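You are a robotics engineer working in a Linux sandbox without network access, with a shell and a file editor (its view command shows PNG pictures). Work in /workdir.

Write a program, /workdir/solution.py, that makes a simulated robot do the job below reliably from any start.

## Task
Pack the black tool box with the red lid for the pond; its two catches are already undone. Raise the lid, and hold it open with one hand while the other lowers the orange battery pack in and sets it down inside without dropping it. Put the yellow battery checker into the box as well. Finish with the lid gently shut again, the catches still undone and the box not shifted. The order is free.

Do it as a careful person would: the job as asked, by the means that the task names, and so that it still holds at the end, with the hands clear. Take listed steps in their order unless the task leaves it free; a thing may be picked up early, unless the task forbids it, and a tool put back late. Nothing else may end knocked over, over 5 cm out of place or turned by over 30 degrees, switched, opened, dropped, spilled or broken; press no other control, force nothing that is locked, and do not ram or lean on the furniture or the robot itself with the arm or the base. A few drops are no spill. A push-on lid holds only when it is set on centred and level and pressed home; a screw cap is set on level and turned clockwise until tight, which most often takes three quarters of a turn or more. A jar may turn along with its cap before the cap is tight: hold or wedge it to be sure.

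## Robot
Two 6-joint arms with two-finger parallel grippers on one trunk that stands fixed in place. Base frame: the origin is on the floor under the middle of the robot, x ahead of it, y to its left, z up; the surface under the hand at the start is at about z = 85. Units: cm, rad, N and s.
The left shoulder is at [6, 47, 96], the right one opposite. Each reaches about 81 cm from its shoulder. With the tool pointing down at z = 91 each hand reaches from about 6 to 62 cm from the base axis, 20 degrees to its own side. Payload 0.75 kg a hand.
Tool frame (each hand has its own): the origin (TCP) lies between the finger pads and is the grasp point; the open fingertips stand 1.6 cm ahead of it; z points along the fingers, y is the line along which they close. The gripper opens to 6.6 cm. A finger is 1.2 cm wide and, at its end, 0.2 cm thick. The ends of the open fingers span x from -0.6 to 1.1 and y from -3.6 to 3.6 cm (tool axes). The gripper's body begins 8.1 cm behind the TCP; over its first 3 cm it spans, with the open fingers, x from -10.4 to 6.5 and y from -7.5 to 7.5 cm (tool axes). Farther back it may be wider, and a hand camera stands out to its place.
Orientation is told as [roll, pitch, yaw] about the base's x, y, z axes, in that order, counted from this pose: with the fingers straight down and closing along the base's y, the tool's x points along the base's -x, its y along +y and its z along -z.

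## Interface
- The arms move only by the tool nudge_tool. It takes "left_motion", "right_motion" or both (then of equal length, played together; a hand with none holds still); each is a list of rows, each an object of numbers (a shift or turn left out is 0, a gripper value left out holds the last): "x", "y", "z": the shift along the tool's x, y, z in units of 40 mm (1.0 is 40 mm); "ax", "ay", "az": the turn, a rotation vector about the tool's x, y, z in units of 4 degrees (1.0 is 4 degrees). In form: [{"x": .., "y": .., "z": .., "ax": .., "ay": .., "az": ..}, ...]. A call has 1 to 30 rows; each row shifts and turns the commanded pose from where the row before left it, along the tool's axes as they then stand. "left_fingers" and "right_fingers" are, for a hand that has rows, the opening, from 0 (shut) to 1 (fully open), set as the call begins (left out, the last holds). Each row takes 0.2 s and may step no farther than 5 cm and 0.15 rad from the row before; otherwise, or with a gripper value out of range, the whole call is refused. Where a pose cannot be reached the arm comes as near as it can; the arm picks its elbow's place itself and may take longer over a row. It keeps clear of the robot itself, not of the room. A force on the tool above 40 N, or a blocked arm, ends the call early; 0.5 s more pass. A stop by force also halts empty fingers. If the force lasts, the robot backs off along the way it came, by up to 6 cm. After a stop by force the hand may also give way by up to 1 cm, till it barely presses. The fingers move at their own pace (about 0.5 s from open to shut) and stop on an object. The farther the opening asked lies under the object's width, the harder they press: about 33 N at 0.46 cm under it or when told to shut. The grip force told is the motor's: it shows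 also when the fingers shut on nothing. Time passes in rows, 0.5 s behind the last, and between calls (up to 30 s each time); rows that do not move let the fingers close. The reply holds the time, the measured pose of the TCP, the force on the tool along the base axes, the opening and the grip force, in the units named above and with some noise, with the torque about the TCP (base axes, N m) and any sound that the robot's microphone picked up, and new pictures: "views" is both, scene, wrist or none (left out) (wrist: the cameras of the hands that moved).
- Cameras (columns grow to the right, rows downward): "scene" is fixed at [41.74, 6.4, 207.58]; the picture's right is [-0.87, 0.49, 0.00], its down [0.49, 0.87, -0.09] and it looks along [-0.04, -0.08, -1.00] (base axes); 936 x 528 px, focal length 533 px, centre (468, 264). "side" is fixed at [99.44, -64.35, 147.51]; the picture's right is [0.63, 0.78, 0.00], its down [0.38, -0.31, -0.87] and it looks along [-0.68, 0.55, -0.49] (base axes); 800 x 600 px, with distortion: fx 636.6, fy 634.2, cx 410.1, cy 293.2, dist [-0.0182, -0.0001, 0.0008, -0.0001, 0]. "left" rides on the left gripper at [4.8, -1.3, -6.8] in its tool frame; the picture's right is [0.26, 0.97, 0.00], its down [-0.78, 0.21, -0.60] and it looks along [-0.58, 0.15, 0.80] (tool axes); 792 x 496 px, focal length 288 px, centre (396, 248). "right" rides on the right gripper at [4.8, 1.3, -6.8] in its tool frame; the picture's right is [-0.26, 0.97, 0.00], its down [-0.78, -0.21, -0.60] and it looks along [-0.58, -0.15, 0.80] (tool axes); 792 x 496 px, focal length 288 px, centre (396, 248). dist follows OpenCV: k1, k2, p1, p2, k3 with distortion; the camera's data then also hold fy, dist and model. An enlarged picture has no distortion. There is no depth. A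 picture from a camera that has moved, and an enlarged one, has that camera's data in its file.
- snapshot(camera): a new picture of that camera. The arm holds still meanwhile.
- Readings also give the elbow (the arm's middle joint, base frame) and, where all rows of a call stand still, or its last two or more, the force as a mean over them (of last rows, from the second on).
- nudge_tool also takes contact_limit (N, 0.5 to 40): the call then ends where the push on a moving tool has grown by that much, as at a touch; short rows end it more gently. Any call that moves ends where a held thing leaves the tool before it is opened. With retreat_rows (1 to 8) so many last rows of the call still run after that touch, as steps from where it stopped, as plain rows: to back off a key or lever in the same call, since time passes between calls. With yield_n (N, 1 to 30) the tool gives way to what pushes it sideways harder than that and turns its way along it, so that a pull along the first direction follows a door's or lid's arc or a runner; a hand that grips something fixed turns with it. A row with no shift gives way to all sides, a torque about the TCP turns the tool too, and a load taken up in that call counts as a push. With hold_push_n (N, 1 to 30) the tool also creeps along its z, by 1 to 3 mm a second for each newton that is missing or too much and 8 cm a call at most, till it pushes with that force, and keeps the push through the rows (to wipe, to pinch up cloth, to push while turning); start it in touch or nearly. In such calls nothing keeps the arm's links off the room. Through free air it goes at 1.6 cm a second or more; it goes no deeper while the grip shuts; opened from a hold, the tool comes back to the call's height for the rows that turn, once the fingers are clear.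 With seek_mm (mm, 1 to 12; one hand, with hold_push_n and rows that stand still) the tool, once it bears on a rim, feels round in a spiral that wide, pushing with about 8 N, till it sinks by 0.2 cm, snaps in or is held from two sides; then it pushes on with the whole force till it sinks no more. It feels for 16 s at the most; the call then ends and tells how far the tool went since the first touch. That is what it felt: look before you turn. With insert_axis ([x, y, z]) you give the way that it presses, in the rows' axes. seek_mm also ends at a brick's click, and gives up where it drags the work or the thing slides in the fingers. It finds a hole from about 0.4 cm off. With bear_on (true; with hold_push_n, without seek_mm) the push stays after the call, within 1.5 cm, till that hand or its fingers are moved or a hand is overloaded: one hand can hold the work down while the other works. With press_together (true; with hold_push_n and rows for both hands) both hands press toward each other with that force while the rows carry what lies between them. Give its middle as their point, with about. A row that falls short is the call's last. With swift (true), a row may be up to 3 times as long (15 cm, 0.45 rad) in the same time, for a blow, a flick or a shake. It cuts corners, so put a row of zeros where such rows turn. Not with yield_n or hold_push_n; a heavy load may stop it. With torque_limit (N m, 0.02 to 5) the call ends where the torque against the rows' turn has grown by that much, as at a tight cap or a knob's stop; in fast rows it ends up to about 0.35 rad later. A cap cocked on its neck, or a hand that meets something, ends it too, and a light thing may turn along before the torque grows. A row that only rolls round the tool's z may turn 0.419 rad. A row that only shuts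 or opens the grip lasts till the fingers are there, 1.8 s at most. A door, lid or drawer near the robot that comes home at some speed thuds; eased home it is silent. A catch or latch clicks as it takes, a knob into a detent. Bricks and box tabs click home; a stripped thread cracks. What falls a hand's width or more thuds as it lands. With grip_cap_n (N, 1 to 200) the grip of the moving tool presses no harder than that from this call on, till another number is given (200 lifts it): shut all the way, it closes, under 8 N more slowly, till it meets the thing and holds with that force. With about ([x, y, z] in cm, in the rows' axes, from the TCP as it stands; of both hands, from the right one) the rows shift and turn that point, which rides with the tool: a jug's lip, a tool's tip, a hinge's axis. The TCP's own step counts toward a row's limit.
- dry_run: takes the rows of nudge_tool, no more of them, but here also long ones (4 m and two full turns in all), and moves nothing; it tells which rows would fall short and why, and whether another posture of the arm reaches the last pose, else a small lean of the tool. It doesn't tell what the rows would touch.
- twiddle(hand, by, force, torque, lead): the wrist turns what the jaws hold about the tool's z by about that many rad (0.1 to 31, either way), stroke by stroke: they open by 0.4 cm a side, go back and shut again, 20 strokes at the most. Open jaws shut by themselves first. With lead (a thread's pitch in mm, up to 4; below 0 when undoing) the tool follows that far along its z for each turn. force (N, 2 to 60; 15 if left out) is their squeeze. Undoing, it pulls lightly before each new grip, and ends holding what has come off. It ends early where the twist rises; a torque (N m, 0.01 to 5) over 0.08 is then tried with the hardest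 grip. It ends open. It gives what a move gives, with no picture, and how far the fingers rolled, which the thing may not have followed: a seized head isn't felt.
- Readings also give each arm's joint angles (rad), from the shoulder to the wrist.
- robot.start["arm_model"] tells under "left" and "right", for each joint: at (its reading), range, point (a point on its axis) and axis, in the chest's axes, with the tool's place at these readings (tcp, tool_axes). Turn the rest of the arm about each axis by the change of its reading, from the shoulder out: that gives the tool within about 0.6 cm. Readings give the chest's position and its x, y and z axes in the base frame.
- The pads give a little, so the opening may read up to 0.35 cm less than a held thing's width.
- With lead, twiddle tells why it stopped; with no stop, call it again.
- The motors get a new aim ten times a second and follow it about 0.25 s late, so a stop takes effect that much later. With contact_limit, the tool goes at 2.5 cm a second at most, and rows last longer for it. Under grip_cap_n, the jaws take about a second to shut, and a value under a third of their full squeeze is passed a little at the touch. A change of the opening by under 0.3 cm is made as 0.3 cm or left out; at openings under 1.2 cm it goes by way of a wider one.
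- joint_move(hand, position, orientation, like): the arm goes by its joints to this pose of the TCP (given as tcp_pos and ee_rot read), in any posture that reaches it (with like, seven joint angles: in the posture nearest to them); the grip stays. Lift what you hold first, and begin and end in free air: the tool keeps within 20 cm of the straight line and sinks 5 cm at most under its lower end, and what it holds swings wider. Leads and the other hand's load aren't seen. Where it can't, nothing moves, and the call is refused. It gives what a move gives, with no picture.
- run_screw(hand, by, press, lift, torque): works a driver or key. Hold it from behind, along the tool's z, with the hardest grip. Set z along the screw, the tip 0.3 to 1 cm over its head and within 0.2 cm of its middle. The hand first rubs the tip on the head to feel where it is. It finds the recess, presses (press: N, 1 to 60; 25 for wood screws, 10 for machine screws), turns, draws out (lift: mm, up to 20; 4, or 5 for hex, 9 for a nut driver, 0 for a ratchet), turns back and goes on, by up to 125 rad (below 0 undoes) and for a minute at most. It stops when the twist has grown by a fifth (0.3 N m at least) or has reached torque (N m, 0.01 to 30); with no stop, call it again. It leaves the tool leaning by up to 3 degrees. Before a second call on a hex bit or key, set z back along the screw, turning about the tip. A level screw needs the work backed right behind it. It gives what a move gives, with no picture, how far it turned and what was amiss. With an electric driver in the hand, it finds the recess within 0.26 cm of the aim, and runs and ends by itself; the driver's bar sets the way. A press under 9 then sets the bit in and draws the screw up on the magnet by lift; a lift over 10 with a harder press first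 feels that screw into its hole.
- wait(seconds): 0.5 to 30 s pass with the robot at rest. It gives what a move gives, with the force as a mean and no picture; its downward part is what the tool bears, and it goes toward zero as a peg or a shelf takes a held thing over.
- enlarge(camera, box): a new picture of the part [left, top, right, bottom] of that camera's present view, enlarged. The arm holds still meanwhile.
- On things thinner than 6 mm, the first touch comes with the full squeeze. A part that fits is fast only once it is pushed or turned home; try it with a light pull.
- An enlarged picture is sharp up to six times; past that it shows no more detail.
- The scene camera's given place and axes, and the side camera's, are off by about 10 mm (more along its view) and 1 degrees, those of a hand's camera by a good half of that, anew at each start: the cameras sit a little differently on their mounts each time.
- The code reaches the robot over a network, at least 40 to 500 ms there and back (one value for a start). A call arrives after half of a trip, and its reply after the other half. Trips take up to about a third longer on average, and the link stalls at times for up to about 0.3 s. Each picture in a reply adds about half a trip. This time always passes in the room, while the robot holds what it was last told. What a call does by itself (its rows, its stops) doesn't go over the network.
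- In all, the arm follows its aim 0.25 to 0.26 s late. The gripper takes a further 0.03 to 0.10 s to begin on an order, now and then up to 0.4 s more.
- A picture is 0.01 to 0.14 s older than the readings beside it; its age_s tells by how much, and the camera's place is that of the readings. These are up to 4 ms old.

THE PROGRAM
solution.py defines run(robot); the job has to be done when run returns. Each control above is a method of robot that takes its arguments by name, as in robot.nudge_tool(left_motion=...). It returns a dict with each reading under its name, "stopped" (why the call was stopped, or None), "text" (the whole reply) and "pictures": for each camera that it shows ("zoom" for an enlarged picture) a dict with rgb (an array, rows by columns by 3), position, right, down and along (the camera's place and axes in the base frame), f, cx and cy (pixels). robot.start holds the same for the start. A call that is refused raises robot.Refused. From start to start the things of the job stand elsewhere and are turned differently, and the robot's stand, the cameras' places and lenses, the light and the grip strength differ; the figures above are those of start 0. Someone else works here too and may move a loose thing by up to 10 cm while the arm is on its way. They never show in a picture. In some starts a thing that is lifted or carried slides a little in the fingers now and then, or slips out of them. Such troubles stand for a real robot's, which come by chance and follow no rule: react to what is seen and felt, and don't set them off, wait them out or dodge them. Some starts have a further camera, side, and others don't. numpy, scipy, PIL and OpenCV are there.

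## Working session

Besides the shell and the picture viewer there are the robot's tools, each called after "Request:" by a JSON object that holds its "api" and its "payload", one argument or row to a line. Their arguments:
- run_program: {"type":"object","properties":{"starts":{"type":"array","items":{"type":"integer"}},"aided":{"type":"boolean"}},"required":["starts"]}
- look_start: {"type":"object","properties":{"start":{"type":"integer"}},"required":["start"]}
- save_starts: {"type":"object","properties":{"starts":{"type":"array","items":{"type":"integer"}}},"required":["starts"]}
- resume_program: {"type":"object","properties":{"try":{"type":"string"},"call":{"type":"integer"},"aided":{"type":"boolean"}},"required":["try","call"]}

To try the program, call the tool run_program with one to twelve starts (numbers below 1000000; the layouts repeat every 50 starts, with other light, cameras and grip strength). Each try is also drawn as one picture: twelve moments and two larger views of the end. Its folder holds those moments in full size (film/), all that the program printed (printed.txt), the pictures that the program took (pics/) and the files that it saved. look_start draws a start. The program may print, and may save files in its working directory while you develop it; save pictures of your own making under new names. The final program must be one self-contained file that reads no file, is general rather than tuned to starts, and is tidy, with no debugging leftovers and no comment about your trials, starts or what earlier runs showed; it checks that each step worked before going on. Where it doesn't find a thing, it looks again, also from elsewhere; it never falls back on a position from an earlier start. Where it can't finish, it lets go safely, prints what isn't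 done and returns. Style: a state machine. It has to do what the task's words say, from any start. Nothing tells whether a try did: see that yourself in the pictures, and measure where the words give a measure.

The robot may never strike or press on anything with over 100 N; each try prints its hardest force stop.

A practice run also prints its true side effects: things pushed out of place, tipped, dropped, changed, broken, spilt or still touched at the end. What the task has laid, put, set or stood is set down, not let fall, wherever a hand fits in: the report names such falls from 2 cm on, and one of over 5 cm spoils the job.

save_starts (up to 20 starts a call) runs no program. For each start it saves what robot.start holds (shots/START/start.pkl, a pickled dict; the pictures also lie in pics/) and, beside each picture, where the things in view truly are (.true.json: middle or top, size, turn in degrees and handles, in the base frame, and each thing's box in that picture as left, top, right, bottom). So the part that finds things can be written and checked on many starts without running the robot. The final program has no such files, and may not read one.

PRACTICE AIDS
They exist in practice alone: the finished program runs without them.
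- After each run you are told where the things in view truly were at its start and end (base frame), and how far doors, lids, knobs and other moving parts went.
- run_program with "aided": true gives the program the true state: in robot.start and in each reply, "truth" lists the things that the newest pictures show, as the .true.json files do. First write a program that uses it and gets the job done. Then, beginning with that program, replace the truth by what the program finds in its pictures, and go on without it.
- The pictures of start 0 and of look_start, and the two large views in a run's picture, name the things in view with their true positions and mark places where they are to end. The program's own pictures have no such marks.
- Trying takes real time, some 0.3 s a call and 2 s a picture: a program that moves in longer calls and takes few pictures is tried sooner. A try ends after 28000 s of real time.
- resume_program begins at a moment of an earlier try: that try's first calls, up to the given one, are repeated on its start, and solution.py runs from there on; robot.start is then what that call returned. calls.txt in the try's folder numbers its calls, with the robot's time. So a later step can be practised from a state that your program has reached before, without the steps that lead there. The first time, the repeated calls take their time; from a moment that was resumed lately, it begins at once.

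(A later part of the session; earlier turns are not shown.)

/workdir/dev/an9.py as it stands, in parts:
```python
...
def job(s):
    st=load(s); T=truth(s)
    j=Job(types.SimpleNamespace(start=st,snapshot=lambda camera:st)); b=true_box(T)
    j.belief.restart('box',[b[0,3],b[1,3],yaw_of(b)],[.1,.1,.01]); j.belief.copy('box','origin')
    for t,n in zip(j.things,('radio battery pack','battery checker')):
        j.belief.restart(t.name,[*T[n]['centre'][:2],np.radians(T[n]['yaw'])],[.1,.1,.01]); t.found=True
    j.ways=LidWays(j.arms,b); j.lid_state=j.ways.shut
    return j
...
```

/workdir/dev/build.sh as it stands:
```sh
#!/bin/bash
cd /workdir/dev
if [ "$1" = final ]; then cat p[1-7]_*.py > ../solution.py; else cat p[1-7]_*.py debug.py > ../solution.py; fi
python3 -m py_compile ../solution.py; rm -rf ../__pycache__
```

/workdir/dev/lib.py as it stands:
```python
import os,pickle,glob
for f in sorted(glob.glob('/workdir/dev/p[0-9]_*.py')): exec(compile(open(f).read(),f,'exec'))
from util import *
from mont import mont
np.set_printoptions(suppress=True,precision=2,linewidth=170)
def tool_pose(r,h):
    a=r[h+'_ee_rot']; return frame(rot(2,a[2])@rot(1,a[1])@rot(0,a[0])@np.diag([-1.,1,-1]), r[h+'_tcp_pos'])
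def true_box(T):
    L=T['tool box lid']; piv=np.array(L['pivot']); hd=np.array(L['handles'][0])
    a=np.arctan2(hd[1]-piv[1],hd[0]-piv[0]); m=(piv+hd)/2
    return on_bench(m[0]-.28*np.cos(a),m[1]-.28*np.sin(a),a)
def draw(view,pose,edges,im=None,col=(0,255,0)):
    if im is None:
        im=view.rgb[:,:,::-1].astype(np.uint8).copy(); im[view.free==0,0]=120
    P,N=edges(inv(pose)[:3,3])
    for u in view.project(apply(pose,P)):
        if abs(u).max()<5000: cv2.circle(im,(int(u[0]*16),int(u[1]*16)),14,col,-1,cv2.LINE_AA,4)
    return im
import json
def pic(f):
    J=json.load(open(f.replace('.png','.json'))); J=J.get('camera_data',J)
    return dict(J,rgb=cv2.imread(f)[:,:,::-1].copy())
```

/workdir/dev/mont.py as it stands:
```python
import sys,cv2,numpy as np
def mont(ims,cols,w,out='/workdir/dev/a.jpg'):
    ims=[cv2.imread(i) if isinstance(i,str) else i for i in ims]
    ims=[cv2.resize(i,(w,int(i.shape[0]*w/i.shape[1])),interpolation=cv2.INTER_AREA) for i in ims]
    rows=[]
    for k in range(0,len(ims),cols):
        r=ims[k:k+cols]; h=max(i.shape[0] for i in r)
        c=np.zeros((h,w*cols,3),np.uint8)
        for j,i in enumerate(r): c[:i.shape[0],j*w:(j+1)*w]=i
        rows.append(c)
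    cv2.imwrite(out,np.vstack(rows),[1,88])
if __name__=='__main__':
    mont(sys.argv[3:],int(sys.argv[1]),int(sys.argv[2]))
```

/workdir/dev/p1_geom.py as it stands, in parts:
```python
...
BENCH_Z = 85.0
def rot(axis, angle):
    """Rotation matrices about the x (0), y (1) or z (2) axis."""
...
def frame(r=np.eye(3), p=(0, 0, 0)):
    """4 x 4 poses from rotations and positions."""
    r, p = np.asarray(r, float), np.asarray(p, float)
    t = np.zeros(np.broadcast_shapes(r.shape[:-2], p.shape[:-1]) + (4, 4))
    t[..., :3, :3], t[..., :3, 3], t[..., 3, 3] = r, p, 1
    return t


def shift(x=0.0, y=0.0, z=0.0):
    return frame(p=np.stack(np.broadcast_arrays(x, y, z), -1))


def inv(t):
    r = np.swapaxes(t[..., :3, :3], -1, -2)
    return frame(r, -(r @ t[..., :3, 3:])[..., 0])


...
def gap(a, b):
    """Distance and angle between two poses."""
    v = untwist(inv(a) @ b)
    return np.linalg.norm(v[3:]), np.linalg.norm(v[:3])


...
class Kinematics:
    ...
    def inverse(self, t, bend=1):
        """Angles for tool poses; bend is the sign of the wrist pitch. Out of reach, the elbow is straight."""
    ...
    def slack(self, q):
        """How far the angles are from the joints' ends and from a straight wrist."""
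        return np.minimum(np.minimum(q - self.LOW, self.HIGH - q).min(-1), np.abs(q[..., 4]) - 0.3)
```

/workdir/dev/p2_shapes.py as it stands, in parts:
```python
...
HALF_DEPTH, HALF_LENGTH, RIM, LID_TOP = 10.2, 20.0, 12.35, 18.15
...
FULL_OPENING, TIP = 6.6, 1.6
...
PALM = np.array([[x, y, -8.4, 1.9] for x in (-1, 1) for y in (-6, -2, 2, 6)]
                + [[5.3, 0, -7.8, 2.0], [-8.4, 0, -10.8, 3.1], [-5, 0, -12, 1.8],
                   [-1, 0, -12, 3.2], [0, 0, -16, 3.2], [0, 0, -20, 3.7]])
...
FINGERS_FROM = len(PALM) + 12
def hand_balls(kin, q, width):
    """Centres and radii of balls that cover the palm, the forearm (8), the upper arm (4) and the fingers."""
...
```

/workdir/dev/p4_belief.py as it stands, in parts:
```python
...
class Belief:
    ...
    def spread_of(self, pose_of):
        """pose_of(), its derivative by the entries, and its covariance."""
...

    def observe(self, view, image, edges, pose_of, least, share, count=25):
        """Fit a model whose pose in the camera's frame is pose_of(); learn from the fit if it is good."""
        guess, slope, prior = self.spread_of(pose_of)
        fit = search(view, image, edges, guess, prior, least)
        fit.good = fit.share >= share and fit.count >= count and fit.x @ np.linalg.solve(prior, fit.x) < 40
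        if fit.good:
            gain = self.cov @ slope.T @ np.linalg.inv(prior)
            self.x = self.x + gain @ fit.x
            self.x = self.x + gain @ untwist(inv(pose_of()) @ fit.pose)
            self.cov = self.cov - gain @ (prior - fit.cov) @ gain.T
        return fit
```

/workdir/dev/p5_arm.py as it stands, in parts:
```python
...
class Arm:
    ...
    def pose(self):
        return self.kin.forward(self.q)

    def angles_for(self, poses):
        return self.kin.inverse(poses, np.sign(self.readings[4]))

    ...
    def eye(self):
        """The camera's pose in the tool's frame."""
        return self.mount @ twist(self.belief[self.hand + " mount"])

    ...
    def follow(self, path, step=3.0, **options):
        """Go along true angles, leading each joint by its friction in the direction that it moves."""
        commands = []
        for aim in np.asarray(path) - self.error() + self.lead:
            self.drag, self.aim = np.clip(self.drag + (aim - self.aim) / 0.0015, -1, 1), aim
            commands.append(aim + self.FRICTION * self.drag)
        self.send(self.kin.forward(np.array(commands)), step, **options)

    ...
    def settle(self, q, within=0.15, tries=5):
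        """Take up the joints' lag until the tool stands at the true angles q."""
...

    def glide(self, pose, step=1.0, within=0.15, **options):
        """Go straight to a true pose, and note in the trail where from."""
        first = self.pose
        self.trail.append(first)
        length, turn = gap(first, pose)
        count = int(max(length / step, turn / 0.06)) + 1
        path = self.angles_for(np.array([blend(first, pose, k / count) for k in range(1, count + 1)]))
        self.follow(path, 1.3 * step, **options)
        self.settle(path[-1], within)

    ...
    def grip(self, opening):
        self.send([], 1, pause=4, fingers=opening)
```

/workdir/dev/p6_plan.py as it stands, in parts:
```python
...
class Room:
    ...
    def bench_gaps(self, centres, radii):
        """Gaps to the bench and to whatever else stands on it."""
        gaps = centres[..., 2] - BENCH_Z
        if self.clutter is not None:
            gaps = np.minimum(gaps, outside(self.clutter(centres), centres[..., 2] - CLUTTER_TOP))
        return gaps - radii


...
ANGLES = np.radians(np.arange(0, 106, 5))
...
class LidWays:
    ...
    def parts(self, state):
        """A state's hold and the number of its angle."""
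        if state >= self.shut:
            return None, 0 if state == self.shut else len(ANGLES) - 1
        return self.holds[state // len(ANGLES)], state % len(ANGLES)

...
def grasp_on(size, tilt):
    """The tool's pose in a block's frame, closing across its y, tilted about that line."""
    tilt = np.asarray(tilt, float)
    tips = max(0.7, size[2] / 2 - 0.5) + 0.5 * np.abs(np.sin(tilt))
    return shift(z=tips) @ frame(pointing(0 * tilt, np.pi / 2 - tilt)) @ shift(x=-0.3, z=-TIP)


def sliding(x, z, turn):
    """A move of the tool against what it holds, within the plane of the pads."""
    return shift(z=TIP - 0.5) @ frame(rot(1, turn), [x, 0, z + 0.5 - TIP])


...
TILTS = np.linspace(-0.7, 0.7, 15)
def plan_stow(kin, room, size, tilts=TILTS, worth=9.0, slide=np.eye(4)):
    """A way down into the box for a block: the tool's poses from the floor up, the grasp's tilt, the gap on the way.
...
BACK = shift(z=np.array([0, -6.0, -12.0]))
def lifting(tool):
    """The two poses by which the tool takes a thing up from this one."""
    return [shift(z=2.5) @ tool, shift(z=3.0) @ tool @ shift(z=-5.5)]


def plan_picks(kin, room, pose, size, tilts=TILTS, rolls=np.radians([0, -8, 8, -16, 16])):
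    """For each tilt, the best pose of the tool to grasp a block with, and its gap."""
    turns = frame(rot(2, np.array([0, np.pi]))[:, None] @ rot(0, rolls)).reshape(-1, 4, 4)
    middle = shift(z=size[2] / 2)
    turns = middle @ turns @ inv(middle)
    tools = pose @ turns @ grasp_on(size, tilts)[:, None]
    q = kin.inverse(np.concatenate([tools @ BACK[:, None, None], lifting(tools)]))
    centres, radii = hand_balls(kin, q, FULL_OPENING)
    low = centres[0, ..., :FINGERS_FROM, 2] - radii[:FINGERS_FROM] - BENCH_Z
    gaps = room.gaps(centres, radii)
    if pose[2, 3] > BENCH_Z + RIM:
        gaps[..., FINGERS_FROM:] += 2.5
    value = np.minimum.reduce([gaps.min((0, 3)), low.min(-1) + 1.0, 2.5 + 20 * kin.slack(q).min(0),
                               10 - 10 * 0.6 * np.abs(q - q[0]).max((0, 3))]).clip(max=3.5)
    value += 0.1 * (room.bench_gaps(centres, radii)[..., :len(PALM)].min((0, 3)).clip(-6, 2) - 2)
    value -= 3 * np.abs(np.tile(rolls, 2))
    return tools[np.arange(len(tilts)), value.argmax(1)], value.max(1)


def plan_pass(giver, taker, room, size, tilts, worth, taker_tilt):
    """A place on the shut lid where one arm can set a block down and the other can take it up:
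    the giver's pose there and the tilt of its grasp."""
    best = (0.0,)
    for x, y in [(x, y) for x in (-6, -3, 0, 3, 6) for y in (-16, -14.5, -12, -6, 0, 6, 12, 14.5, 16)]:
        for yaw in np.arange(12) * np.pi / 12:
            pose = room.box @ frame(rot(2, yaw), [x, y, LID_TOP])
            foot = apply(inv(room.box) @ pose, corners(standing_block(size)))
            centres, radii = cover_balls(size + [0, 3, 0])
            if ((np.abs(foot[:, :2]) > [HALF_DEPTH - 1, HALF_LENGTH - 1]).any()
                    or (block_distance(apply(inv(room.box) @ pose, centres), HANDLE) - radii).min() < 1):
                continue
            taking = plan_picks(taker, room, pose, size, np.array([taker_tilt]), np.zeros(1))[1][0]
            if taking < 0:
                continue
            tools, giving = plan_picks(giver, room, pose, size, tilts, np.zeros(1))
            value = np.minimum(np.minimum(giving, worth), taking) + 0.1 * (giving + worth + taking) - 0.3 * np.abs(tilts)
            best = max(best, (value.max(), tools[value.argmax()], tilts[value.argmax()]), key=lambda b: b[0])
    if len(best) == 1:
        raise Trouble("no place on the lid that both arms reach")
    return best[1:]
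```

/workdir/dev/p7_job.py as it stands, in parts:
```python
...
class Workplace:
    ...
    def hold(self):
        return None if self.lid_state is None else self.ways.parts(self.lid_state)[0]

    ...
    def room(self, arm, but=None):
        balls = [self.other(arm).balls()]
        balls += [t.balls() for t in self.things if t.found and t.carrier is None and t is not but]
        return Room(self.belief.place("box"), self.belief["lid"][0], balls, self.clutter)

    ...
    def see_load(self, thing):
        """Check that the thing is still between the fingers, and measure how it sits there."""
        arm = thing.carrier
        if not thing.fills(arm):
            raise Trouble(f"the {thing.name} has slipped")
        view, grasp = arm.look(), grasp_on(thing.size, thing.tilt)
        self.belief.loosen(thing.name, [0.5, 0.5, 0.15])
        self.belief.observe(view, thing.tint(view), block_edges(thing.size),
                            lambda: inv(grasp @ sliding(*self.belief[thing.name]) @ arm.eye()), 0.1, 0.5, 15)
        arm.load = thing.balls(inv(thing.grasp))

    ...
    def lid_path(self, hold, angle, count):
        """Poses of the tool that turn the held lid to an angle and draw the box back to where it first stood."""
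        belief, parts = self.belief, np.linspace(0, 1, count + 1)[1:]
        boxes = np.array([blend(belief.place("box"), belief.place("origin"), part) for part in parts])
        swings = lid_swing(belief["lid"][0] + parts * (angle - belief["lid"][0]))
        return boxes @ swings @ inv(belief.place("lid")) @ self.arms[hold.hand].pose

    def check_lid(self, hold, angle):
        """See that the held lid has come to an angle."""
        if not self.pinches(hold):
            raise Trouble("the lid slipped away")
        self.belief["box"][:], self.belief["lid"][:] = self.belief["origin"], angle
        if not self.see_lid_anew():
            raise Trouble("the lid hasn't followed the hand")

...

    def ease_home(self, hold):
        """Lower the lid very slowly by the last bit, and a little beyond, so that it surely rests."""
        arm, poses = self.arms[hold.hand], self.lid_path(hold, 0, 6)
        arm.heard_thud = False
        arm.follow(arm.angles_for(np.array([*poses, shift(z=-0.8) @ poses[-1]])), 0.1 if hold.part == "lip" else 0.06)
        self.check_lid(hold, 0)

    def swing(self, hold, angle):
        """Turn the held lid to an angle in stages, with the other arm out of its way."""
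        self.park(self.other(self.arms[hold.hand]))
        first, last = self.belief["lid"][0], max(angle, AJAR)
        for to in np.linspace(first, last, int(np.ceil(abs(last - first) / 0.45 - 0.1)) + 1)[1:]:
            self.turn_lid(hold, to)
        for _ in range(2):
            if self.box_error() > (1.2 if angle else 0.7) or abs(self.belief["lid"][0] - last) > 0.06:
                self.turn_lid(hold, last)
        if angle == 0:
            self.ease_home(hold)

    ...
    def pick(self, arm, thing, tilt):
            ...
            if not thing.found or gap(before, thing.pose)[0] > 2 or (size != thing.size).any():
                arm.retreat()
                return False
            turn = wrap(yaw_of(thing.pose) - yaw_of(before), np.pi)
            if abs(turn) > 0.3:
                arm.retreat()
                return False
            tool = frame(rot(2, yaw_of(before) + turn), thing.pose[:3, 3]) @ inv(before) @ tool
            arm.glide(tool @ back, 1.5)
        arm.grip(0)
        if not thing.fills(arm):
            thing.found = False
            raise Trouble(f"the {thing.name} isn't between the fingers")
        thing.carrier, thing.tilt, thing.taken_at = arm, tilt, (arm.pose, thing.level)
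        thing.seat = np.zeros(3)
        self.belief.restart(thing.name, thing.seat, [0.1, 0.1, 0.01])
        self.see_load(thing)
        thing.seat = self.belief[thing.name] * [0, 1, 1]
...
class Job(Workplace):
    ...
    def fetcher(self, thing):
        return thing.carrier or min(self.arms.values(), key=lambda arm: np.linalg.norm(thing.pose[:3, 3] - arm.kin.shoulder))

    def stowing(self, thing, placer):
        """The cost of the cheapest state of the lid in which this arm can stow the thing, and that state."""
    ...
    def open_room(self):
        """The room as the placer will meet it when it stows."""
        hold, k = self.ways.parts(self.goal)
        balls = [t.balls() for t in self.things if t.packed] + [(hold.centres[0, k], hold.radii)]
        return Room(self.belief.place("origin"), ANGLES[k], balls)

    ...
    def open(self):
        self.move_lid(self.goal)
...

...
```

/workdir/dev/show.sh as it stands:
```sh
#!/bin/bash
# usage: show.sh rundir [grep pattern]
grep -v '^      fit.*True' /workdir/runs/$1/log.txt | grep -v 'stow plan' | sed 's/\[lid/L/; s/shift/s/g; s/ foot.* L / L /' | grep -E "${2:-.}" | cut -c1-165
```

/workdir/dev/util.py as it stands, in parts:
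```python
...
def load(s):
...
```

```bash
cd /workdir/dev; ./show.sh 016_start34 | sed -n '22,50p'; ls ../runs/016_start34/fit_0[5-9]* ../runs/016_start34/film; sed -n 58,84p ../runs/016_start34/calls.txt | tr '\n' ';'; python3 -c "
import pickle,numpy as np
np.set_printoptions(suppress=True,precision=1,linewidth=190)
D=pickle.load(open('/workdir/runs/016_start34/data.pkl','rb'))
for n,h,q0,cmd,r,_,l in D:
    if h=='left' and (58<=n<=84): print(n,'cmd',np.degrees(cmd[-1]),'read',np.degrees(r),'lag',np.degrees(cmd[-1]-r))
"
```

```text
   MOVED 81 battery checker [42.2, 24.1, 86.5] 155.0 -> [42.4, 24.5, 86.5] 157.0
      fit 82 False 26 0.37 [ 0.  -1.2  0. ] [-0.5 -0.  -0.2]
#82 see_load [0. 0.] 0 true tilt 1 L 99.0 s [-0.4  -0.02] -0.1]
   MOVED 83 battery checker [42.4, 24.5, 86.5] 157.0 -> [41.6, 24.6, 86.6] 160.0
      fit 87 False 26 0.36 [-0.  -6.3  0. ] [ 0.5 -0.  -0.1]
#87 see_load [0. 0.] 0 true tilt 4 L 99.1 s [-0.4  -0.02] -0.1]
#87 pick True left tilt 33 w 5.32 checker bel [0. 0.] 0 true [40.2, 26.7, 94.0] 158.0 tilt 4 L 99.1 s [-0.4  -0.02] -0.1]
      fit 97 False 27 0.37 [ 0.  -6.7 -0. ] [-0.4  0.  -0.2]
#97 see_load [0. 0.] 0 true tilt 16 L 99.2 s [-0.4  -0.02] -0.1]
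#99 leave z 86.09 checker bel [42.56  3.17] -138 true [42.6, 3.7, 87.4] 43.0 tilt 12 L 99.2 s [-0.4  -0.02] -0.1]
#109 see_thing True h2.2 L0.4 checker bel [43.08  3.03] 42 true [42.9, 3.5, 86.9] 43.0 tilt 0 L 99.3 s [-0.4  -0.02] -0.1]
#109 choose open pack right l+lip 100 L 99.3 s [-0.4  -0.02] -0.1]
#121 pinch l+lip w 0.77 err [ 0.16  0.11 -0.08] L 100.5 s [-0.4  -0.02] -0.1]
#124 unpinch r+bar bel lid 101.6 s [-0.35 -0.03] -0.1 L 100.6 s [-0.4  -0.02] -0.1]
#127 see_thing True h5.1 L0.0 pack bel [ 50.63 -33.6 ] 166 true [50.5, -33.7, 87.5] -13.0 tilt 0 L 100.7 s [-0.4  -0.02] -0.1]
#130 see_thing True h5.1 L0.0 pack bel [ 50.53 -33.61] 166 true [50.5, -33.7, 87.5] -13.0 tilt 0 L 100.7 s [-0.4  -0.02] -0.1]
      fit 136 False 26 0.49 [ 0.  -4.5 -0. ] [0.1 0.  0. ]
#136 see_load [0. 0.] 0 true tilt 9 L 100.8 s [-0.4  -0.02] -0.1]
      fit 140 False 24 0.45 [ 0.  -4.4 -0. ] [0.1 0.  0.1]
#140 see_load [0. 0.] 0 true tilt 9 L 100.8 s [-0.4  -0.02] -0.1]
#140 pick True right tilt 12 w 2.86 pack bel [0. 0.] 0 true [51.3, -35.5, 95.9] -13.0 tilt 9 L 100.8 s [-0.4  -0.02] -0.1]
#151 see_load [-0.2   0.14] 5 true tilt 7 L 100.8 s [-0.4  -0.02] -0.1]
#154 leave z 85.27 pack bel [ 41.13 -11.65] 129 true [40.9, -11.9, 88.1] -50.0 tilt 5 L 100.8 s [-0.4  -0.02] -0.1]
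#163 see_thing True h5.1 L0.4 pack bel [ 40.95 -11.6 ] 130 true [40.7, -12.1, 87.9] -50.0 tilt 0 L 100.8 s [-0.4  -0.02] -0.1]
#163 choose shut  L 100.8 s [-0.4  -0.02] -0.1]
#174 pinch r+bar w 1.78 err [-0.06 -0.   -0.04] L 100.8 s [-0.4  -0.02] -0.1]
#178 unpinch l+lip bel lid 103.3 s [-0.34 -0.01] -0.3 L 102.2 s [-0.32 -0.02] -0.7]
#184 turn_lid r+bar 79 w 1.76 bel lid 77.9 s [0.26 0.04] -0.4 L 75.8 s [-0.32 -0.02] -0.7]
#190 turn_lid r+bar 55 w 1.78 bel lid 54.7 s [-0.27 -0.08] -0.3 L 53.4 s [-0.52 -0.02] -0.7]
../runs/016_start34/fit_051_17.jpg
../runs/016_start34/fit_057_18.jpg
../runs/016_start34/fit_059_19.jpg
../runs/016_start34/fit_063_20.jpg
../runs/016_start34/fit_068_21.jpg
../runs/016_start34/fit_068_22.jpg
../runs/016_start34/fit_071_23.jpg
../runs/016_start34/fit_074_24.jpg
../runs/016_start34/fit_082_25.jpg
../runs/016_start34/fit_087_26.jpg
../runs/016_start34/fit_088_27.jpg
../runs/016_start34/fit_097_28.jpg

../runs/016_start34/film:
00_0s.png
01_22s.png
02_42s.png
03_74s.png
04_86s.png
05_109s.png
06_131s.png
07_168s.png
08_210s.png
09_265s.png
10_312s.png
11_382s.png
58 130.6 s nudge_tool;59 130.7 s snapshot;60 132.7 s nudge_tool;61 133.8 s nudge_tool;62 134.8 s nudge_tool;63 134.9 s snapshot;64 137.2 s nudge_tool;65 138.7 s nudge_tool;66 140.3 s nudge_tool;67 142.2 s nudge_tool;68 142.3 s snapshot;69 149.0 s nudge_tool;70 159.3 s nudge_tool;71 159.4 s snapshot;72 161.2 s nudge_tool;73 162.2 s nudge_tool;74 162.3 s snapshot;75 164.4 s nudge_tool;76 165.4 s nudge_tool;77 166.5 s nudge_tool;78 167.5 s nudge_tool;79 168.5 s nudge_tool;80 169.5 s nudge_tool;81 171.2 s nudge_tool;82 171.2 s snapshot;83 173.0 s nudge_tool;84 174.0 s nudge_tool;58 cmd [-20.3 -15.1 130.7 -26.3  36.6  17.4] read [-20.3 -14.6 130.6 -25.7  36.7  17.1] lag [ 0.  -0.5  0.1 -0.6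 -0.2  0.4]
60 cmd [-23.8  -2.3 128.7 -33.   26.5  23.4] read [-23.6  -1.8 128.7 -32.3  26.8  23.1] lag [-0.2 -0.6  0.  -0.7 -0.3  0.3]
61 cmd [-24.   -3.  128.7 -33.7  26.2  23.8] read [-24.   -2.3 128.6 -33.3  25.8  23.8] lag [ 0.  -0.7  0.1 -0.4  0.4 -0. ]
62 cmd [-23.8  -3.1 128.8 -33.4  26.9  23.4] read [-23.9  -2.5 128.6 -32.5  26.8  22.4] lag [ 0.1 -0.6  0.3 -0.9  0.1  1. ]
64 cmd [-26.4   8.6 125.7 -45.   19.4  34.3] read [-26.2   7.9 125.8 -42.5  19.5  31.2] lag [-0.3  0.7 -0.1 -2.5 -0.1  3.1]
66 cmd [-23.9  -2.6 128.6 -32.5  26.8  22.4] read [-24.   -2.2 128.7 -32.8  26.7  22.7] lag [ 0.1 -0.4 -0.1  0.3  0.1 -0.3]
67 cmd [-20.3 -14.7 130.5 -25.8  36.7  17. ] read [-20.  -14.5 130.9 -26.8  36.6  18.1] lag [-0.3 -0.2 -0.4  1.1  0.1 -1.1]
69 cmd [  0.1 -19.3  90.9  -0.1 108.9   0.2] read [  0.7 -19.9  92.   -0.8 108.4   0.6] lag [-0.6  0.6 -1.1  0.7  0.5 -0.4]
70 cmd [-20.3 -14.2 130.9 -28.3  34.9  19.9] read [-20.4 -14.1 131.3 -28.1  34.4  19.9] lag [ 0.1 -0.1 -0.4 -0.2  0.5  0.1]
72 cmd [-23.9  -2.9 130.2 -35.6  24.6  26.1] read [-23.9  -2.9 130.5 -35.5  24.6  25.9] lag [ 0.   0.  -0.4 -0.1 -0.   0.2]
73 cmd [-23.8  -2.9 129.8 -35.7  24.5  26.2] read [-24.   -2.9 130.1 -35.5  24.3  25.9] lag [ 0.2 -0.  -0.3 -0.2  0.2  0.3]
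75 cmd [-26.5   9.  126.2 -49.5  17.3  39.1] read [-26.2   8.1 126.8 -50.5  17.2  39.6] lag [-0.3  0.9 -0.6  1.   0.1 -0.5]
76 cmd [-26.8   9.9 126.  -48.4  17.4  38.5] read [-26.4   8.3 126.1 -47.3  17.4  37. ] lag [-0.4  1.6 -0.1 -1.  -0.   1.5]
77 cmd [-26.9  10.6 126.5 -50.4  17.3  40.4] read [-26.4   8.5 126.5 -51.4  16.8  41.6] lag [-0.5  2.1 -0.   1.   0.5 -1.2]
78 cmd [-27.   11.  126.6 -48.4  17.8  37.8] read [-26.5   8.4 126.3 -49.2  17.1  40. ] lag [-0.5  2.6  0.3  0.8  0.7 -2.2]
79 cmd [-27.   11.6 126.9 -48.5  18.   36.7] read [-26.5   8.5 126.2 -48.8  17.1  39.2] lag [-0.5  3.1  0.6  0.3  0.9 -2.4]
80 cmd [-27.   12.1 127.2 -49.1  18.2  36.5] read [-26.4   8.5 126.2 -49.8  17.1  39.2] lag [-0.6  3.6  1.   0.7  1.1 -2.7]
83 cmd [-26.3   8.4 125.4 -39.4  21.4  25.6] read [-25.9   8.1 125.4 -40.8  20.5  27.5] lag [-0.4  0.3 -0.1  1.4  0.9 -1.9]
84 cmd [-26.1   5.5 124.7 -38.2  21.3  26.1] read [-26.    6.  125.1 -38.1  21.1  26.4] lag [-0.1 -0.5 -0.4 -0.1  0.2 -0.3]
```

```bash
cd /workdir/dev; R=../runs/016_start34; python3 mont.py 2 700 $R/fit_074_24.jpg $R/fit_082_25.jpg $R/fit_087_26.jpg $R/fit_097_28.jpg $R/fit_136_*.jpg $R/fit_151_*.jpg; head -3 $R/log.txt | cut -c1-200; grep survey $R/log.txt
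```

```text
      fit 0 True 99 0.95 [ 0.2 -0.  -0.3] [-0.2 -0.   0.4]
      fit 0 True 93 0.89 [-0.1  0.3 -0.1] [ 0.4  0.7 -0.3]
      fit 1 True 185 0.8 [ 0.1  0.8 -0. ] [-0.6  0.1  0.9]
#19 survey box [43.96 -3.89  6.12] true [43.4  -3.89 -0.17] off [ 1.1 -0.1 -0.1 -2.1  0.   2.4] [-2.  -0.  -0.2  4.5  0.2  3.1] [lid -0.0 shift [0. 0.] 0.0]
```

View /workdir/dev/a.jpg

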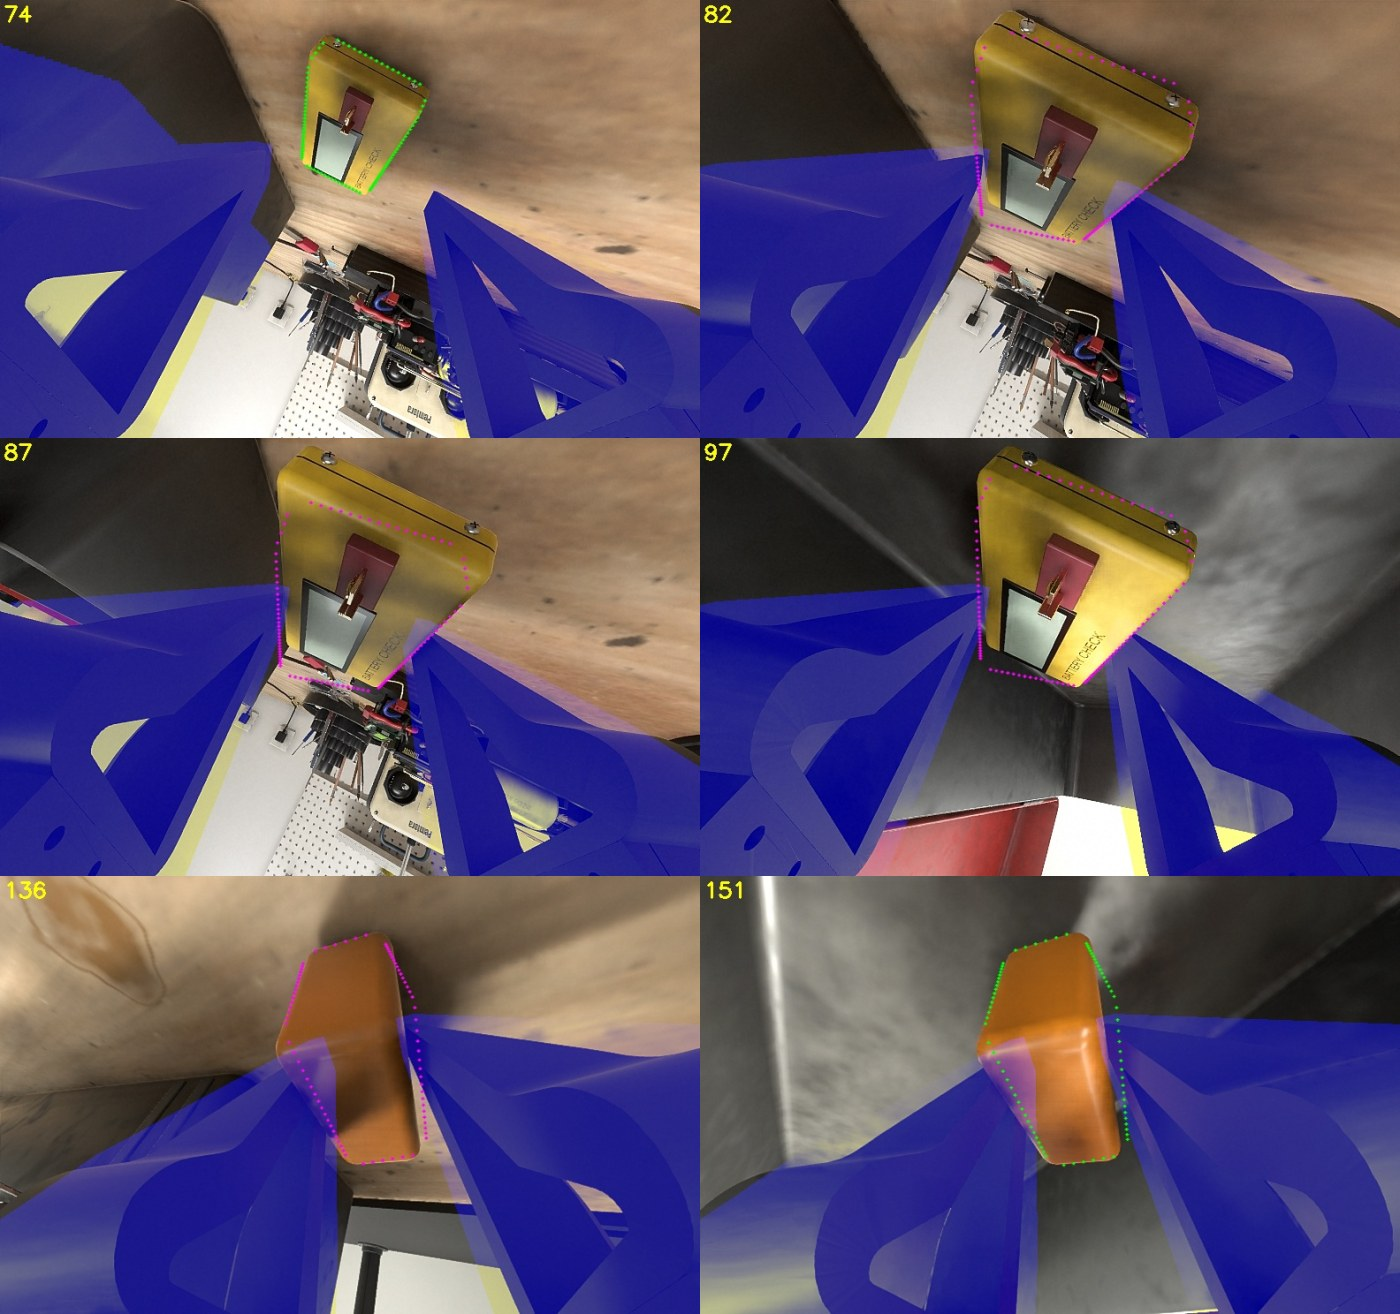

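```bash
cd /workdir/dev; ./show.sh 016_start33 'pick|see_load|leave|see_thing.*L0.4|fit|survey' | head -12; ./show.sh 016_start8 'turn_lid|ease' | cut -c1-110; ./show.sh 016_start4 'turn_lid|pinch' | cut -c1-110
```

```text
#19 survey box [39.83  2.09  6.23] true [39.33  2.27 -0.06] off [ 0.5 -0.1 -0.3 -0.9 -0.6 -2.1] [ 0.  -0.1 -0.2 -0.4 -0.8  0.6] L -0.0 s [0. 0.] 0.0]
      fit 22 False 22 0.41 [-0.1 -0.2  4.8] [ 0.8 -0.   0.1]
#67 see_load [ 0.45 -0.65] -11 true tilt 0 L 76.3 s [-0.6 -0.1] 0.0]
#70 see_load [ 0.45 -0.64] -11 true tilt 1 L 76.2 s [-0.59  0.01] 0.6]
#70 pick True right tilt 39 w 2.75 pack bel [ 0.45 -0.64] -11 true [32.0, -26.4, 94.5] -57.0 tilt 1 L 76.2 s [-0.59  0.01] 0.6]
#81 see_load [ 0.39 -0.48] -11 true tilt 2 L 76.1 s [-0.59 -0.09] 0.6]
#83 leave z 85.99 pack bel [35.52 -2.57] 125 true [35.3, -3.2, 87.9] -56.0 tilt 0 L 76.1 s [-0.59 -0.09] 0.6]
#92 see_thing True h5.1 L0.4 pack bel [35.52 -2.33] 126 true [35.3, -3.2, 87.9] -56.0 tilt 0 L 76.1 s [-0.59 -0.09] 0.6]
#149 pick False left tilt 40 w 6.59 checker bel [38.98 42.28] 104 true [31.3, 47.8, 86.5] 93.0 tilt 0 L 90.1 s [-0.3  0.1] 0.0]
#166 see_load [ 0.09 -0.06] 1 true tilt 0 L 97.9 s [-0.3  0. ] 0.0]
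#169 see_load [ 0.09 -0.06] 1 true tilt 0 L 97.8 s [-0.3  0. ] 0.0]
#169 pick True left tilt 32 w 5.11 checker bel [ 0.09 -0.06] 1 true [31.7, 45.0, 94.1] 94.0 tilt 0 L 97.8 s [-0.3  0. ] 0.0]
#43 turn_lid l+bar 25 w 1.76 bel lid 23.7 s [-0.12 -0.28] -0.2 L 24.6 s [-0.2 -0.4] 0.0]
#48 turn_lid l+bar 50 w 1.76 bel lid 50.4 s [-0.05 -0.25] -0.6 L 50.8 s [-0.2 -0.3] 0.0]
#52 turn_lid l+bar 75 w 1.76 bel lid 73.8 s [-0.24 -0.21] -0.5 L 74.6 s [-0.3 -0.2] 0.0]
#56 turn_lid l+bar 100 w 1.76 bel lid 100.2 s [-0.2  -0.24] -0.5 L 100.4 s [-0.3 -0.2] 0.0]
#95 turn_lid l+bar 77 w 1.78 bel lid 75.8 s [-0.08 -0.1 ] -0.4 L 76.5 s [-0.1 -0.2] 0.0]
#99 turn_lid l+bar 54 w 1.78 bel lid 53.6 s [ 0.01 -0.01] -0.6 L 53.9 s [-0.1  0. ] 0.0]
#103 turn_lid l+bar 30 w 1.78 bel lid 29.6 s [-0.12 -0.05] -0.6 L 30.5 s [-0.1  0. ] 0.0]
#107 turn_lid l+bar 7 w 1.78 bel lid 6.2 s [-0.15 -0.08] -0.1 L 7.8 s [-0.1 -0.1] 0.0]
#110 ease_home l+bar w 1.81 bel lid -1.3 s [ 0.22 -0.07] 0.2 L -0.0 s [ 0.29 -0.1 ] 0.6]
#136 turn_lid r+bar 22 w 1.76 bel lid 21.9 s [-0.57  0.35] 0.1 L 23.2 s [-0.51  0.3 ] 0.6]
#142 turn_lid r+bar 44 w 1.76 bel lid 43.0 s [-0.35  0.05] 0.9 L 43.1 s [-0.53  0.01] 1.1]
#146 turn_lid r+bar 67 w 1.78 bel lid 66.1 s [-0.15  0.02] 0.6 L 66.0 s [-0.43  0.01] 1.1]
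#150 turn_lid r+bar 90 w 1.81 bel lid 88.7 s [-0.32  0.1 ] 0.3 L 89.1 s [-0.41  0.1 ] 0.6]
#194 turn_lid r+bar 69 w 1.81 bel lid 68.6 s [0.07 0.24] 0.6 L 68.3 s [-0.21  0.  ] 0.6]
#199 turn_lid r+bar 48 w 1.81 bel lid 48.0 s [ 0.11 -0.12] 0.7 L 48.2 s [-0.13 -0.19] 1.1]
#202 turn_lid r+bar 28 w 1.83 bel lid 27.6 s [-0.02 -0.  ] 0.4 L 28.3 s [-0.11 -0.1 ] 0.6]
#206 turn_lid r+bar 7 w 1.83 bel lid 4.7 s [-0.39 -0.05] -0.2 L 7.3 s [-0.11  0.  ] 0.6]
#209 ease_home r+bar w 1.83 bel lid -3.5 s [-0.38  0.21] -0.1 L -0.0 s [0.1 0.3] 0.0]
#232 turn_lid l+bar 10 w 1.6 bel lid 14.0 s [ 0.3 -0.3] 0.1 L 15.5 s [ 0.39 -0.3 ] 0.6]
#235 turn_lid l+bar 10 w 1.6 bel lid 11.3 s [0.21 0.07] -0.8 L 12.4 s [ 0.31 -0.  ] -0.6]
#239 turn_lid l+bar 7 w 1.6 bel lid 6.3 s [-0.01  0.1 ] -0.7 L 7.6 s [0.01 0.1 ] -0.6]
#243 ease_home l+bar w 1.6 bel lid 0.4 s [-0.04  0.08] -0.8 L 0.5 s [-0.09  0.1 ] -0.6]
#39 pinch r+bar w 1.75 err [ 0.07 -0.09  0.14] L -0.0 s [0.1 0.1] 0.0]
#45 turn_lid r+bar 25 w 1.75 bel lid 27.4 s [-0.56  0.38] 0.4 L 24.6 s [-0.5  0.4] 0.0]
#51 turn_lid r+bar 50 w 1.75 bel lid 43.3 s [-0.77  0.17] 0.9 L 46.6 s [-0.3   0.11] 0.6]
#56 turn_lid r+bar 75 w 1.82 bel lid 71.9 s [-1.02 -0.03] 0.6 L 72.8 s [-0.8   0.11] 0.6]
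#62 turn_lid r+bar 100 w 1.78 bel lid 100.4 s [-0.33  0.17] 1.0 L 101.1 s [-0.1   0.31] 0.6]
#111 pinch l+front w 0.4 err [ 0.08 -0.36  0.15] L 103.0 s [0.2  0.31] 0.6]
#115 unpinch r+bar bel lid 102.6 s [-0.03  0.57] 0.9 L 103.2 s [0.2  0.31] 0.6]
#167 pinch r+bar w 1.75 err [ 0.03 -0.04 -0.02] L 103.7 s [0.2  0.41] 0.6]
#170 unpinch l+front bel lid 103.2 s [-0.01  0.88] 0.9 L 103.7 s [0.2  0.41] 0.6]
#177 turn_lid r+bar 79 w 1.78 bel lid 78.6 s [-0.16  0.1 ] 1.5 L 78.9 s [0.01 0.11] 1.1]
#183 turn_lid r+bar 55 w 1.78 bel lid 51.7 s [-0.61  0.58] 1.0 L 53.9 s [-0.2   0.41] 0.6]
#189 turn_lid r+bar 31 w 1.78 bel lid 29.7 s [ 0.1  -0.27] 0.4 L 30.8 s [ 0.29 -0.51] -1.1]
#194 turn_lid r+bar 7 w 1.82 bel lid 5.8 s [0.15 0.14] -0.8 L 7.4 s [ 0.39 -0.21] -1.1]
#200 unpinch r+bar bel lid 0.4 s [0.43 0.1 ] -0.6 L -0.0 s [ 0.39 -0.11] -1.1]
```

```bash
cd /workdir/dev; python3 - <<'EOF'
s=open('p7_job.py').read()
a=s.index('    def ease_home('); b=s.index('    def swing(')
s=s[:a]+'''    def ease_home(self, hold):
        """Lower the lid very slowly by the last bit, go on down until the hand no longer follows, and ease off."""
        arm, poses, pace = self.arms[hold.hand], self.lid_path(hold, 0, 6), 0.1 if hold.part == "lip" else 0.06
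        arm.heard_thud = False
        arm.follow(arm.angles_for(poses), pace)
        heights = [np.inf, arm.pose[2, 3]]
        for depth in 0.5 * np.arange(1, 7):
            arm.follow([arm.angles_for(shift(z=-depth) @ poses[-1])], pace)
            heights.append(arm.pose[2, 3])
            if heights[-3] - heights[-1] < 0.3:
                break
        arm.follow([arm.angles_for(shift(z=-0.6) @ arm.pose)], 0.5)
        self.check_lid(hold, 0)

'''+s[b:]
s=s.replace('''            arm.glide(tool @ back, 1.5)
        arm.grip(0)''','''            arm.glide(tool @ back, 1.5 if back[2, 3] else 0.8, tries=3)
        arm.grip(0)''')
s=s.replace('''inv(grasp @ sliding(*self.belief[thing.name]) @ arm.eye()), 0.1, 0.5, 15)''','''inv(grasp @ sliding(*self.belief[thing.name]) @ arm.eye()), 0.1, 0.5, 15,
                            loose=[0.07, 0, 0.04, 0, 0.2, 0])''')
open('p7_job.py','w').write(s)
s=open('p5_arm.py').read()
s=s.replace("def glide(self, pose, step=1.0, within=0.15, **options):","def glide(self, pose, step=1.0, within=0.15, tries=5):")
s=s.replace("""        self.follow(path, 1.3 * step, **options)
        self.settle(path[-1], within)""","""        self.follow(path, 1.3 * step)
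        self.settle(path[-1], within, tries)""")
open('p5_arm.py','w').write(s)
s=open('p4_belief.py').read()
s=s.replace('''least, share, count=25):
        """Fit a model whose pose in the camera's frame is pose_of(); learn from the fit if it is good."""
        guess, slope, prior = self.spread_of(pose_of)
''','''least, share, count=25, loose=(0,) * 6):
        """Fit a model whose pose in the camera's frame is pose_of(), give or take the twist loose.
        Learn from the fit if it is good."""
        guess, slope, prior = self.spread_of(pose_of)
        prior += np.diag(np.square(loose))
''')
open('p4_belief.py','w').write(s)
s=open('p6_plan.py').read()
old=s[s.index('def plan_picks('):s.index('def plan_pass(')]
new='''def plan_picks(kin, room, pose, size, tilts=TILTS, rolls=np.radians([0, -8, 8, -16, 16])):
    """For each tilt, the best pose of the tool to grasp a block with, and its gap.
    Where there is no room for a square grasp, the tool leans sideways by one of the rolls."""
    rolls, middle = np.tile(rolls, 2) * min(1, size[2] / 3.5), shift(z=size[2] / 2)
    turns = frame(rot(2, np.repeat([0, np.pi], len(rolls) // 2)) @ rot(0, rolls))
    turns = shift(z=np.maximum(0, 3.3 * np.abs(rolls) + 1.0 - size[2] / 2)) @ middle @ turns @ inv(middle)
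    tools = pose @ turns @ grasp_on(size, tilts)[:, None]
    q = kin.inverse(np.concatenate([tools @ BACK[:, None, None], lifting(tools)]))
    centres, radii = hand_balls(kin, q, FULL_OPENING)
    low = centres[0, ..., :FINGERS_FROM, 2] - radii[:FINGERS_FROM] - BENCH_Z
    gaps = room.gaps(centres, radii)
    if pose[2, 3] > BENCH_Z + RIM:
        gaps[..., FINGERS_FROM:] += 2.5
    value = np.minimum.reduce([gaps.min((0, 3)), low.min(-1) + 1.0, 1.5 + 20 * kin.slack(q).min(0),
                               10 - 6 * np.abs(q - q[0]).max((0, 3))]).clip(max=np.where(rolls, 1.9, 3.5))
    value += 0.1 * (room.bench_gaps(centres, radii)[..., :len(PALM)].min((0, 3)).clip(-6, 2) - 2) - 3 * np.abs(rolls)
    return tools[np.arange(len(tilts)), value.argmax(1)], value.max(1)


'''
s=s.replace(old,new)
open('p6_plan.py','w').write(s)
EOF
./build.sh; cat an9.py
```

```text
from lib import *
import types,time,sys
def job(s):
    st=load(s); T=truth(s)
    j=Job(types.SimpleNamespace(start=st,snapshot=lambda camera:st)); b=true_box(T)
    j.belief.restart('box',[b[0,3],b[1,3],yaw_of(b)],[.1,.1,.01]); j.belief.copy('box','origin')
    for t,n in zip(j.things,('radio battery pack','battery checker')):
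        j.belief.restart(t.name,[*T[n]['centre'][:2],np.radians(T[n]['yaw'])],[.1,.1,.01]); t.found=True
    j.ways=LidWays(j.arms,b); j.lid_state=j.ways.shut
    return j
def hs(j,g):
    if g is None: return '-'
    h,k=j.ways.parts(g); return f"{h.hand[0]}{'+-'[h.bend<0]}{h.part}{5*k}"
if __name__=='__main__':
  for s in map(int,sys.argv[1:]):
    j=job(s); b=j.belief['box']; o=f'{s}: box {b[0]:.0f},{b[1]:.0f},{np.degrees(b[2]):.0f} |'
    for t in j.things:
        for a in (j.fetcher(t),j.other(j.fetcher(t))):
            c,g=j.stowing(t,a); o+=f' {t.name[0]}{a.hand[0]} {c:.1f} {hs(j,g)}'
            if g is not None:
                j.goal=g; o+=' g%.1f'%plan_stow(a.kin,j.open_room(),t.size)[2]
            if c<4: break
        o+=' |'
    print(o,flush=True)
```

```bash
cd /workdir/dev; cat > an11.py <<'EOF'
from an9 import *
for s in map(int,sys.argv[1:]):
    j=job(s); o=f'{s}:'
    for t in j.things:
        a=j.fetcher(t); c,g=j.stowing(t,a)
        if g is None: o+=f' {t.name[0]} none |'; continue
        j.goal=g; j.belief['lid'][0]=ANGLES[j.ways.parts(g)[1]]
        tools,worth=plan_picks(a.kin,j.room(a,t),t.pose,t.size)
        way,tilt,v=plan_stow(a.kin,j.open_room(),t.size,TILTS,worth)
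        tool,w=plan_picks(a.kin,j.room(a,t),t.pose,t.size,np.array([tilt]))
        o+=f' {t.name[0]} c{c:.1f} tilt {np.degrees(tilt):.0f} stow {v:.1f} pick {w[0]:.1f} roll {np.degrees(np.arcsin(tool[0][2,1])):.0f} q4 {np.degrees(a.kin.inverse(tool[0])[4]):.0f}/{np.degrees(a.kin.inverse(way)[:,4].min()):.0f} |'
    print(o,flush=True)
EOF
(python3 an11.py $(seq 0 2 39) > /tmp/a0.txt 2>&1 &) ; python3 an11.py $(seq 1 2 39) > /tmp/a1.txt 2>&1; sleep 5; sort -n /tmp/a0.txt /tmp/a1.txt
```

```text
0: p c4.6 tilt 40 stow 1.4 pick 3.5 roll 0 q4 84/75 | c c1.4 tilt 40 stow 2.0 pick 3.5 roll 0 q4 81/66 |
1: p c3.4 tilt 26 stow 3.5 pick 3.5 roll 0 q4 72/76 | c c3.4 tilt 22 stow 2.7 pick 3.5 roll 0 q4 36/74 |
2: p c3.4 tilt 26 stow 3.4 pick 3.5 roll 0 q4 45/36 | c c3.8 tilt 24 stow 2.6 pick 3.5 roll 0 q4 64/54 |
3: p c1.2 tilt 40 stow 2.4 pick 3.5 roll 0 q4 26/76 | c c1.1 tilt 31 stow 2.3 pick 3.5 roll 0 q4 68/74 |
4: p c2.1 tilt 40 stow 2.4 pick 3.5 roll 0 q4 47/74 | c c1.2 tilt 38 stow 2.0 pick 1.6 roll 5 q4 21/78 |
5: p c3.5 tilt 26 stow 3.3 pick 3.5 roll 0 q4 63/72 | c c3.6 tilt 23 stow 2.8 pick 3.5 roll 0 q4 33/43 |
6: p c3.6 tilt 27 stow 3.3 pick 3.5 roll 0 q4 80/75 | c c3.7 tilt 23 stow 2.6 pick 3.5 roll 0 q4 24/48 |
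7: p c3.6 tilt -6 stow -1.0 pick -1.4 roll 8 q4 79/73 | c c3.7 tilt 18 stow 2.4 pick 1.9 roll 0 q4 84/62 |
8: p c1.1 tilt 23 stow 2.4 pick 3.5 roll 0 q4 35/86 | c c2.0 tilt 32 stow 2.4 pick 2.6 roll 0 q4 25/60 |
9: p c3.1 tilt 26 stow 3.3 pick 3.5 roll 0 q4 33/29 | c none |
10: p c3.4 tilt 25 stow 1.9 pick 1.5 roll 8 q4 31/40 | c c3.4 tilt 22 stow 2.7 pick 3.5 roll 0 q4 65/42 |
11: p c3.5 tilt 26 stow 3.4 pick 3.5 roll 0 q4 86/75 | c c3.6 tilt 22 stow 2.7 pick 3.5 roll 0 q4 62/43 |
12: p c3.4 tilt 26 stow 3.4 pick 3.5 roll 0 q4 61/26 | c c3.7 tilt 24 stow 2.7 pick 3.5 roll 0 q4 75/52 |
13: p none | c none |
14: p c3.6 tilt 26 stow 3.4 pick 3.5 roll 0 q4 77/80 | c c3.5 tilt 24 stow 2.6 pick 3.5 roll 0 q4 65/50 |
15: p c1.1 tilt 24 stow 2.5 pick 2.2 roll 0 q4 30/68 | c c1.1 tilt 19 stow 2.5 pick 3.5 roll 0 q4 78/78 |
16: p c3.4 tilt 26 stow 3.4 pick 3.5 roll 0 q4 72/46 | c c3.1 tilt 28 stow 1.0 pick 0.5 roll -10 q4 16/57 |
17: p c2.4 tilt 29 stow 3.2 pick 3.5 roll 0 q4 78/33 | c none |
18: p c3.4 tilt 26 stow 3.4 pick 3.5 roll 0 q4 76/35 | c c5.1 tilt 27 stow 2.3 pick 3.5 roll 0 q4 88/52 |
19: p c3.3 tilt 23 stow 3.3 pick 3.5 roll 0 q4 63/28 | c c3.6 tilt 24 stow 2.7 pick 3.5 roll 0 q4 79/58 |
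20: p c1.2 tilt 40 stow 1.8 pick 1.4 roll 0 q4 37/86 | c c1.1 tilt 27 stow 2.5 pick 3.3 roll 0 q4 34/74 |
21: p c3.6 tilt 40 stow 0.8 pick 0.4 roll -8 q4 96/44 | c c3.8 tilt 22 stow 2.7 pick 3.5 roll 0 q4 60/48 |
22: p c3.4 tilt 24 stow 3.5 pick 3.5 roll 0 q4 47/98 | c c3.4 tilt 23 stow 2.5 pick 3.5 roll 0 q4 65/43 |
23: p c3.7 tilt 26 stow 3.3 pick 3.5 roll 0 q4 72/45 | c c3.5 tilt 23 stow 2.6 pick 3.5 roll 0 q4 71/42 |
24: p c3.9 tilt 27 stow 3.2 pick 3.5 roll 0 q4 86/54 | c c3.8 tilt 16 stow 1.9 pick 1.6 roll -5 q4 69/61 |
25: p none | c c1.1 tilt 23 stow 2.6 pick 3.5 roll 0 q4 55/55 |
26: p c3.3 tilt 27 stow 3.4 pick 3.1 roll 0 q4 59/67 | c c3.6 tilt 24 stow 2.7 pick 3.5 roll 0 q4 31/49 |
27: p c1.2 tilt 37 stow 2.4 pick 3.5 roll 0 q4 38/75 | c c1.1 tilt 36 stow 2.0 pick 1.6 roll 5 q4 19/73 |
28: p c3.9 tilt 27 stow 3.3 pick 3.5 roll 0 q4 65/56 | c c3.9 tilt 23 stow 2.6 pick 2.9 roll 0 q4 38/55 |
29: p c3.3 tilt 26 stow 3.4 pick 3.5 roll 0 q4 60/31 | c c2.8 tilt 23 stow 2.8 pick 3.5 roll 0 q4 35/44 |
30: p c3.6 tilt 26 stow 3.3 pick 3.5 roll 0 q4 56/48 | c c4.0 tilt 21 stow 2.4 pick 2.1 roll 0 q4 46/52 |
31: p c3.6 tilt 26 stow 3.3 pick 3.5 roll 0 q4 27/46 | c c3.7 tilt 24 stow 2.8 pick 3.5 roll 0 q4 44/74 |
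32: p c3.6 tilt 26 stow 3.3 pick 3.5 roll 0 q4 26/51 | c c3.4 tilt 23 stow 2.7 pick 3.5 roll 0 q4 54/42 |
33: p c1.1 tilt 38 stow 2.5 pick 3.5 roll 0 q4 64/84 | c c1.1 tilt 35 stow 2.3 pick 3.5 roll 0 q4 77/70 |
34: p c2.6 tilt 29 stow 1.4 pick 1.1 roll 16 q4 19/70 | c c1.6 tilt 30 stow 1.5 pick 1.4 roll -10 q4 19/80 |
35: p c3.4 tilt 29 stow 3.0 pick 2.7 roll 0 q4 23/30 | c c3.6 tilt 24 stow 2.7 pick 3.5 roll 0 q4 26/48 |
36: p c3.3 tilt 21 stow 2.0 pick 1.5 roll 0 q4 87/43 | c c3.5 tilt 35 stow 2.1 pick 1.7 roll 0 q4 48/38 |
37: p c1.2 tilt 36 stow 2.0 pick 2.3 roll 0 q4 93/72 | c c1.2 tilt 23 stow 2.8 pick 3.5 roll 0 q4 33/56 |
39: p c3.9 tilt 22 stow 3.1 pick 3.5 roll 0 q4 63/58 | c c3.9 tilt 23 stow 2.6 pick 3.5 roll 0 q4 46/55 |
```

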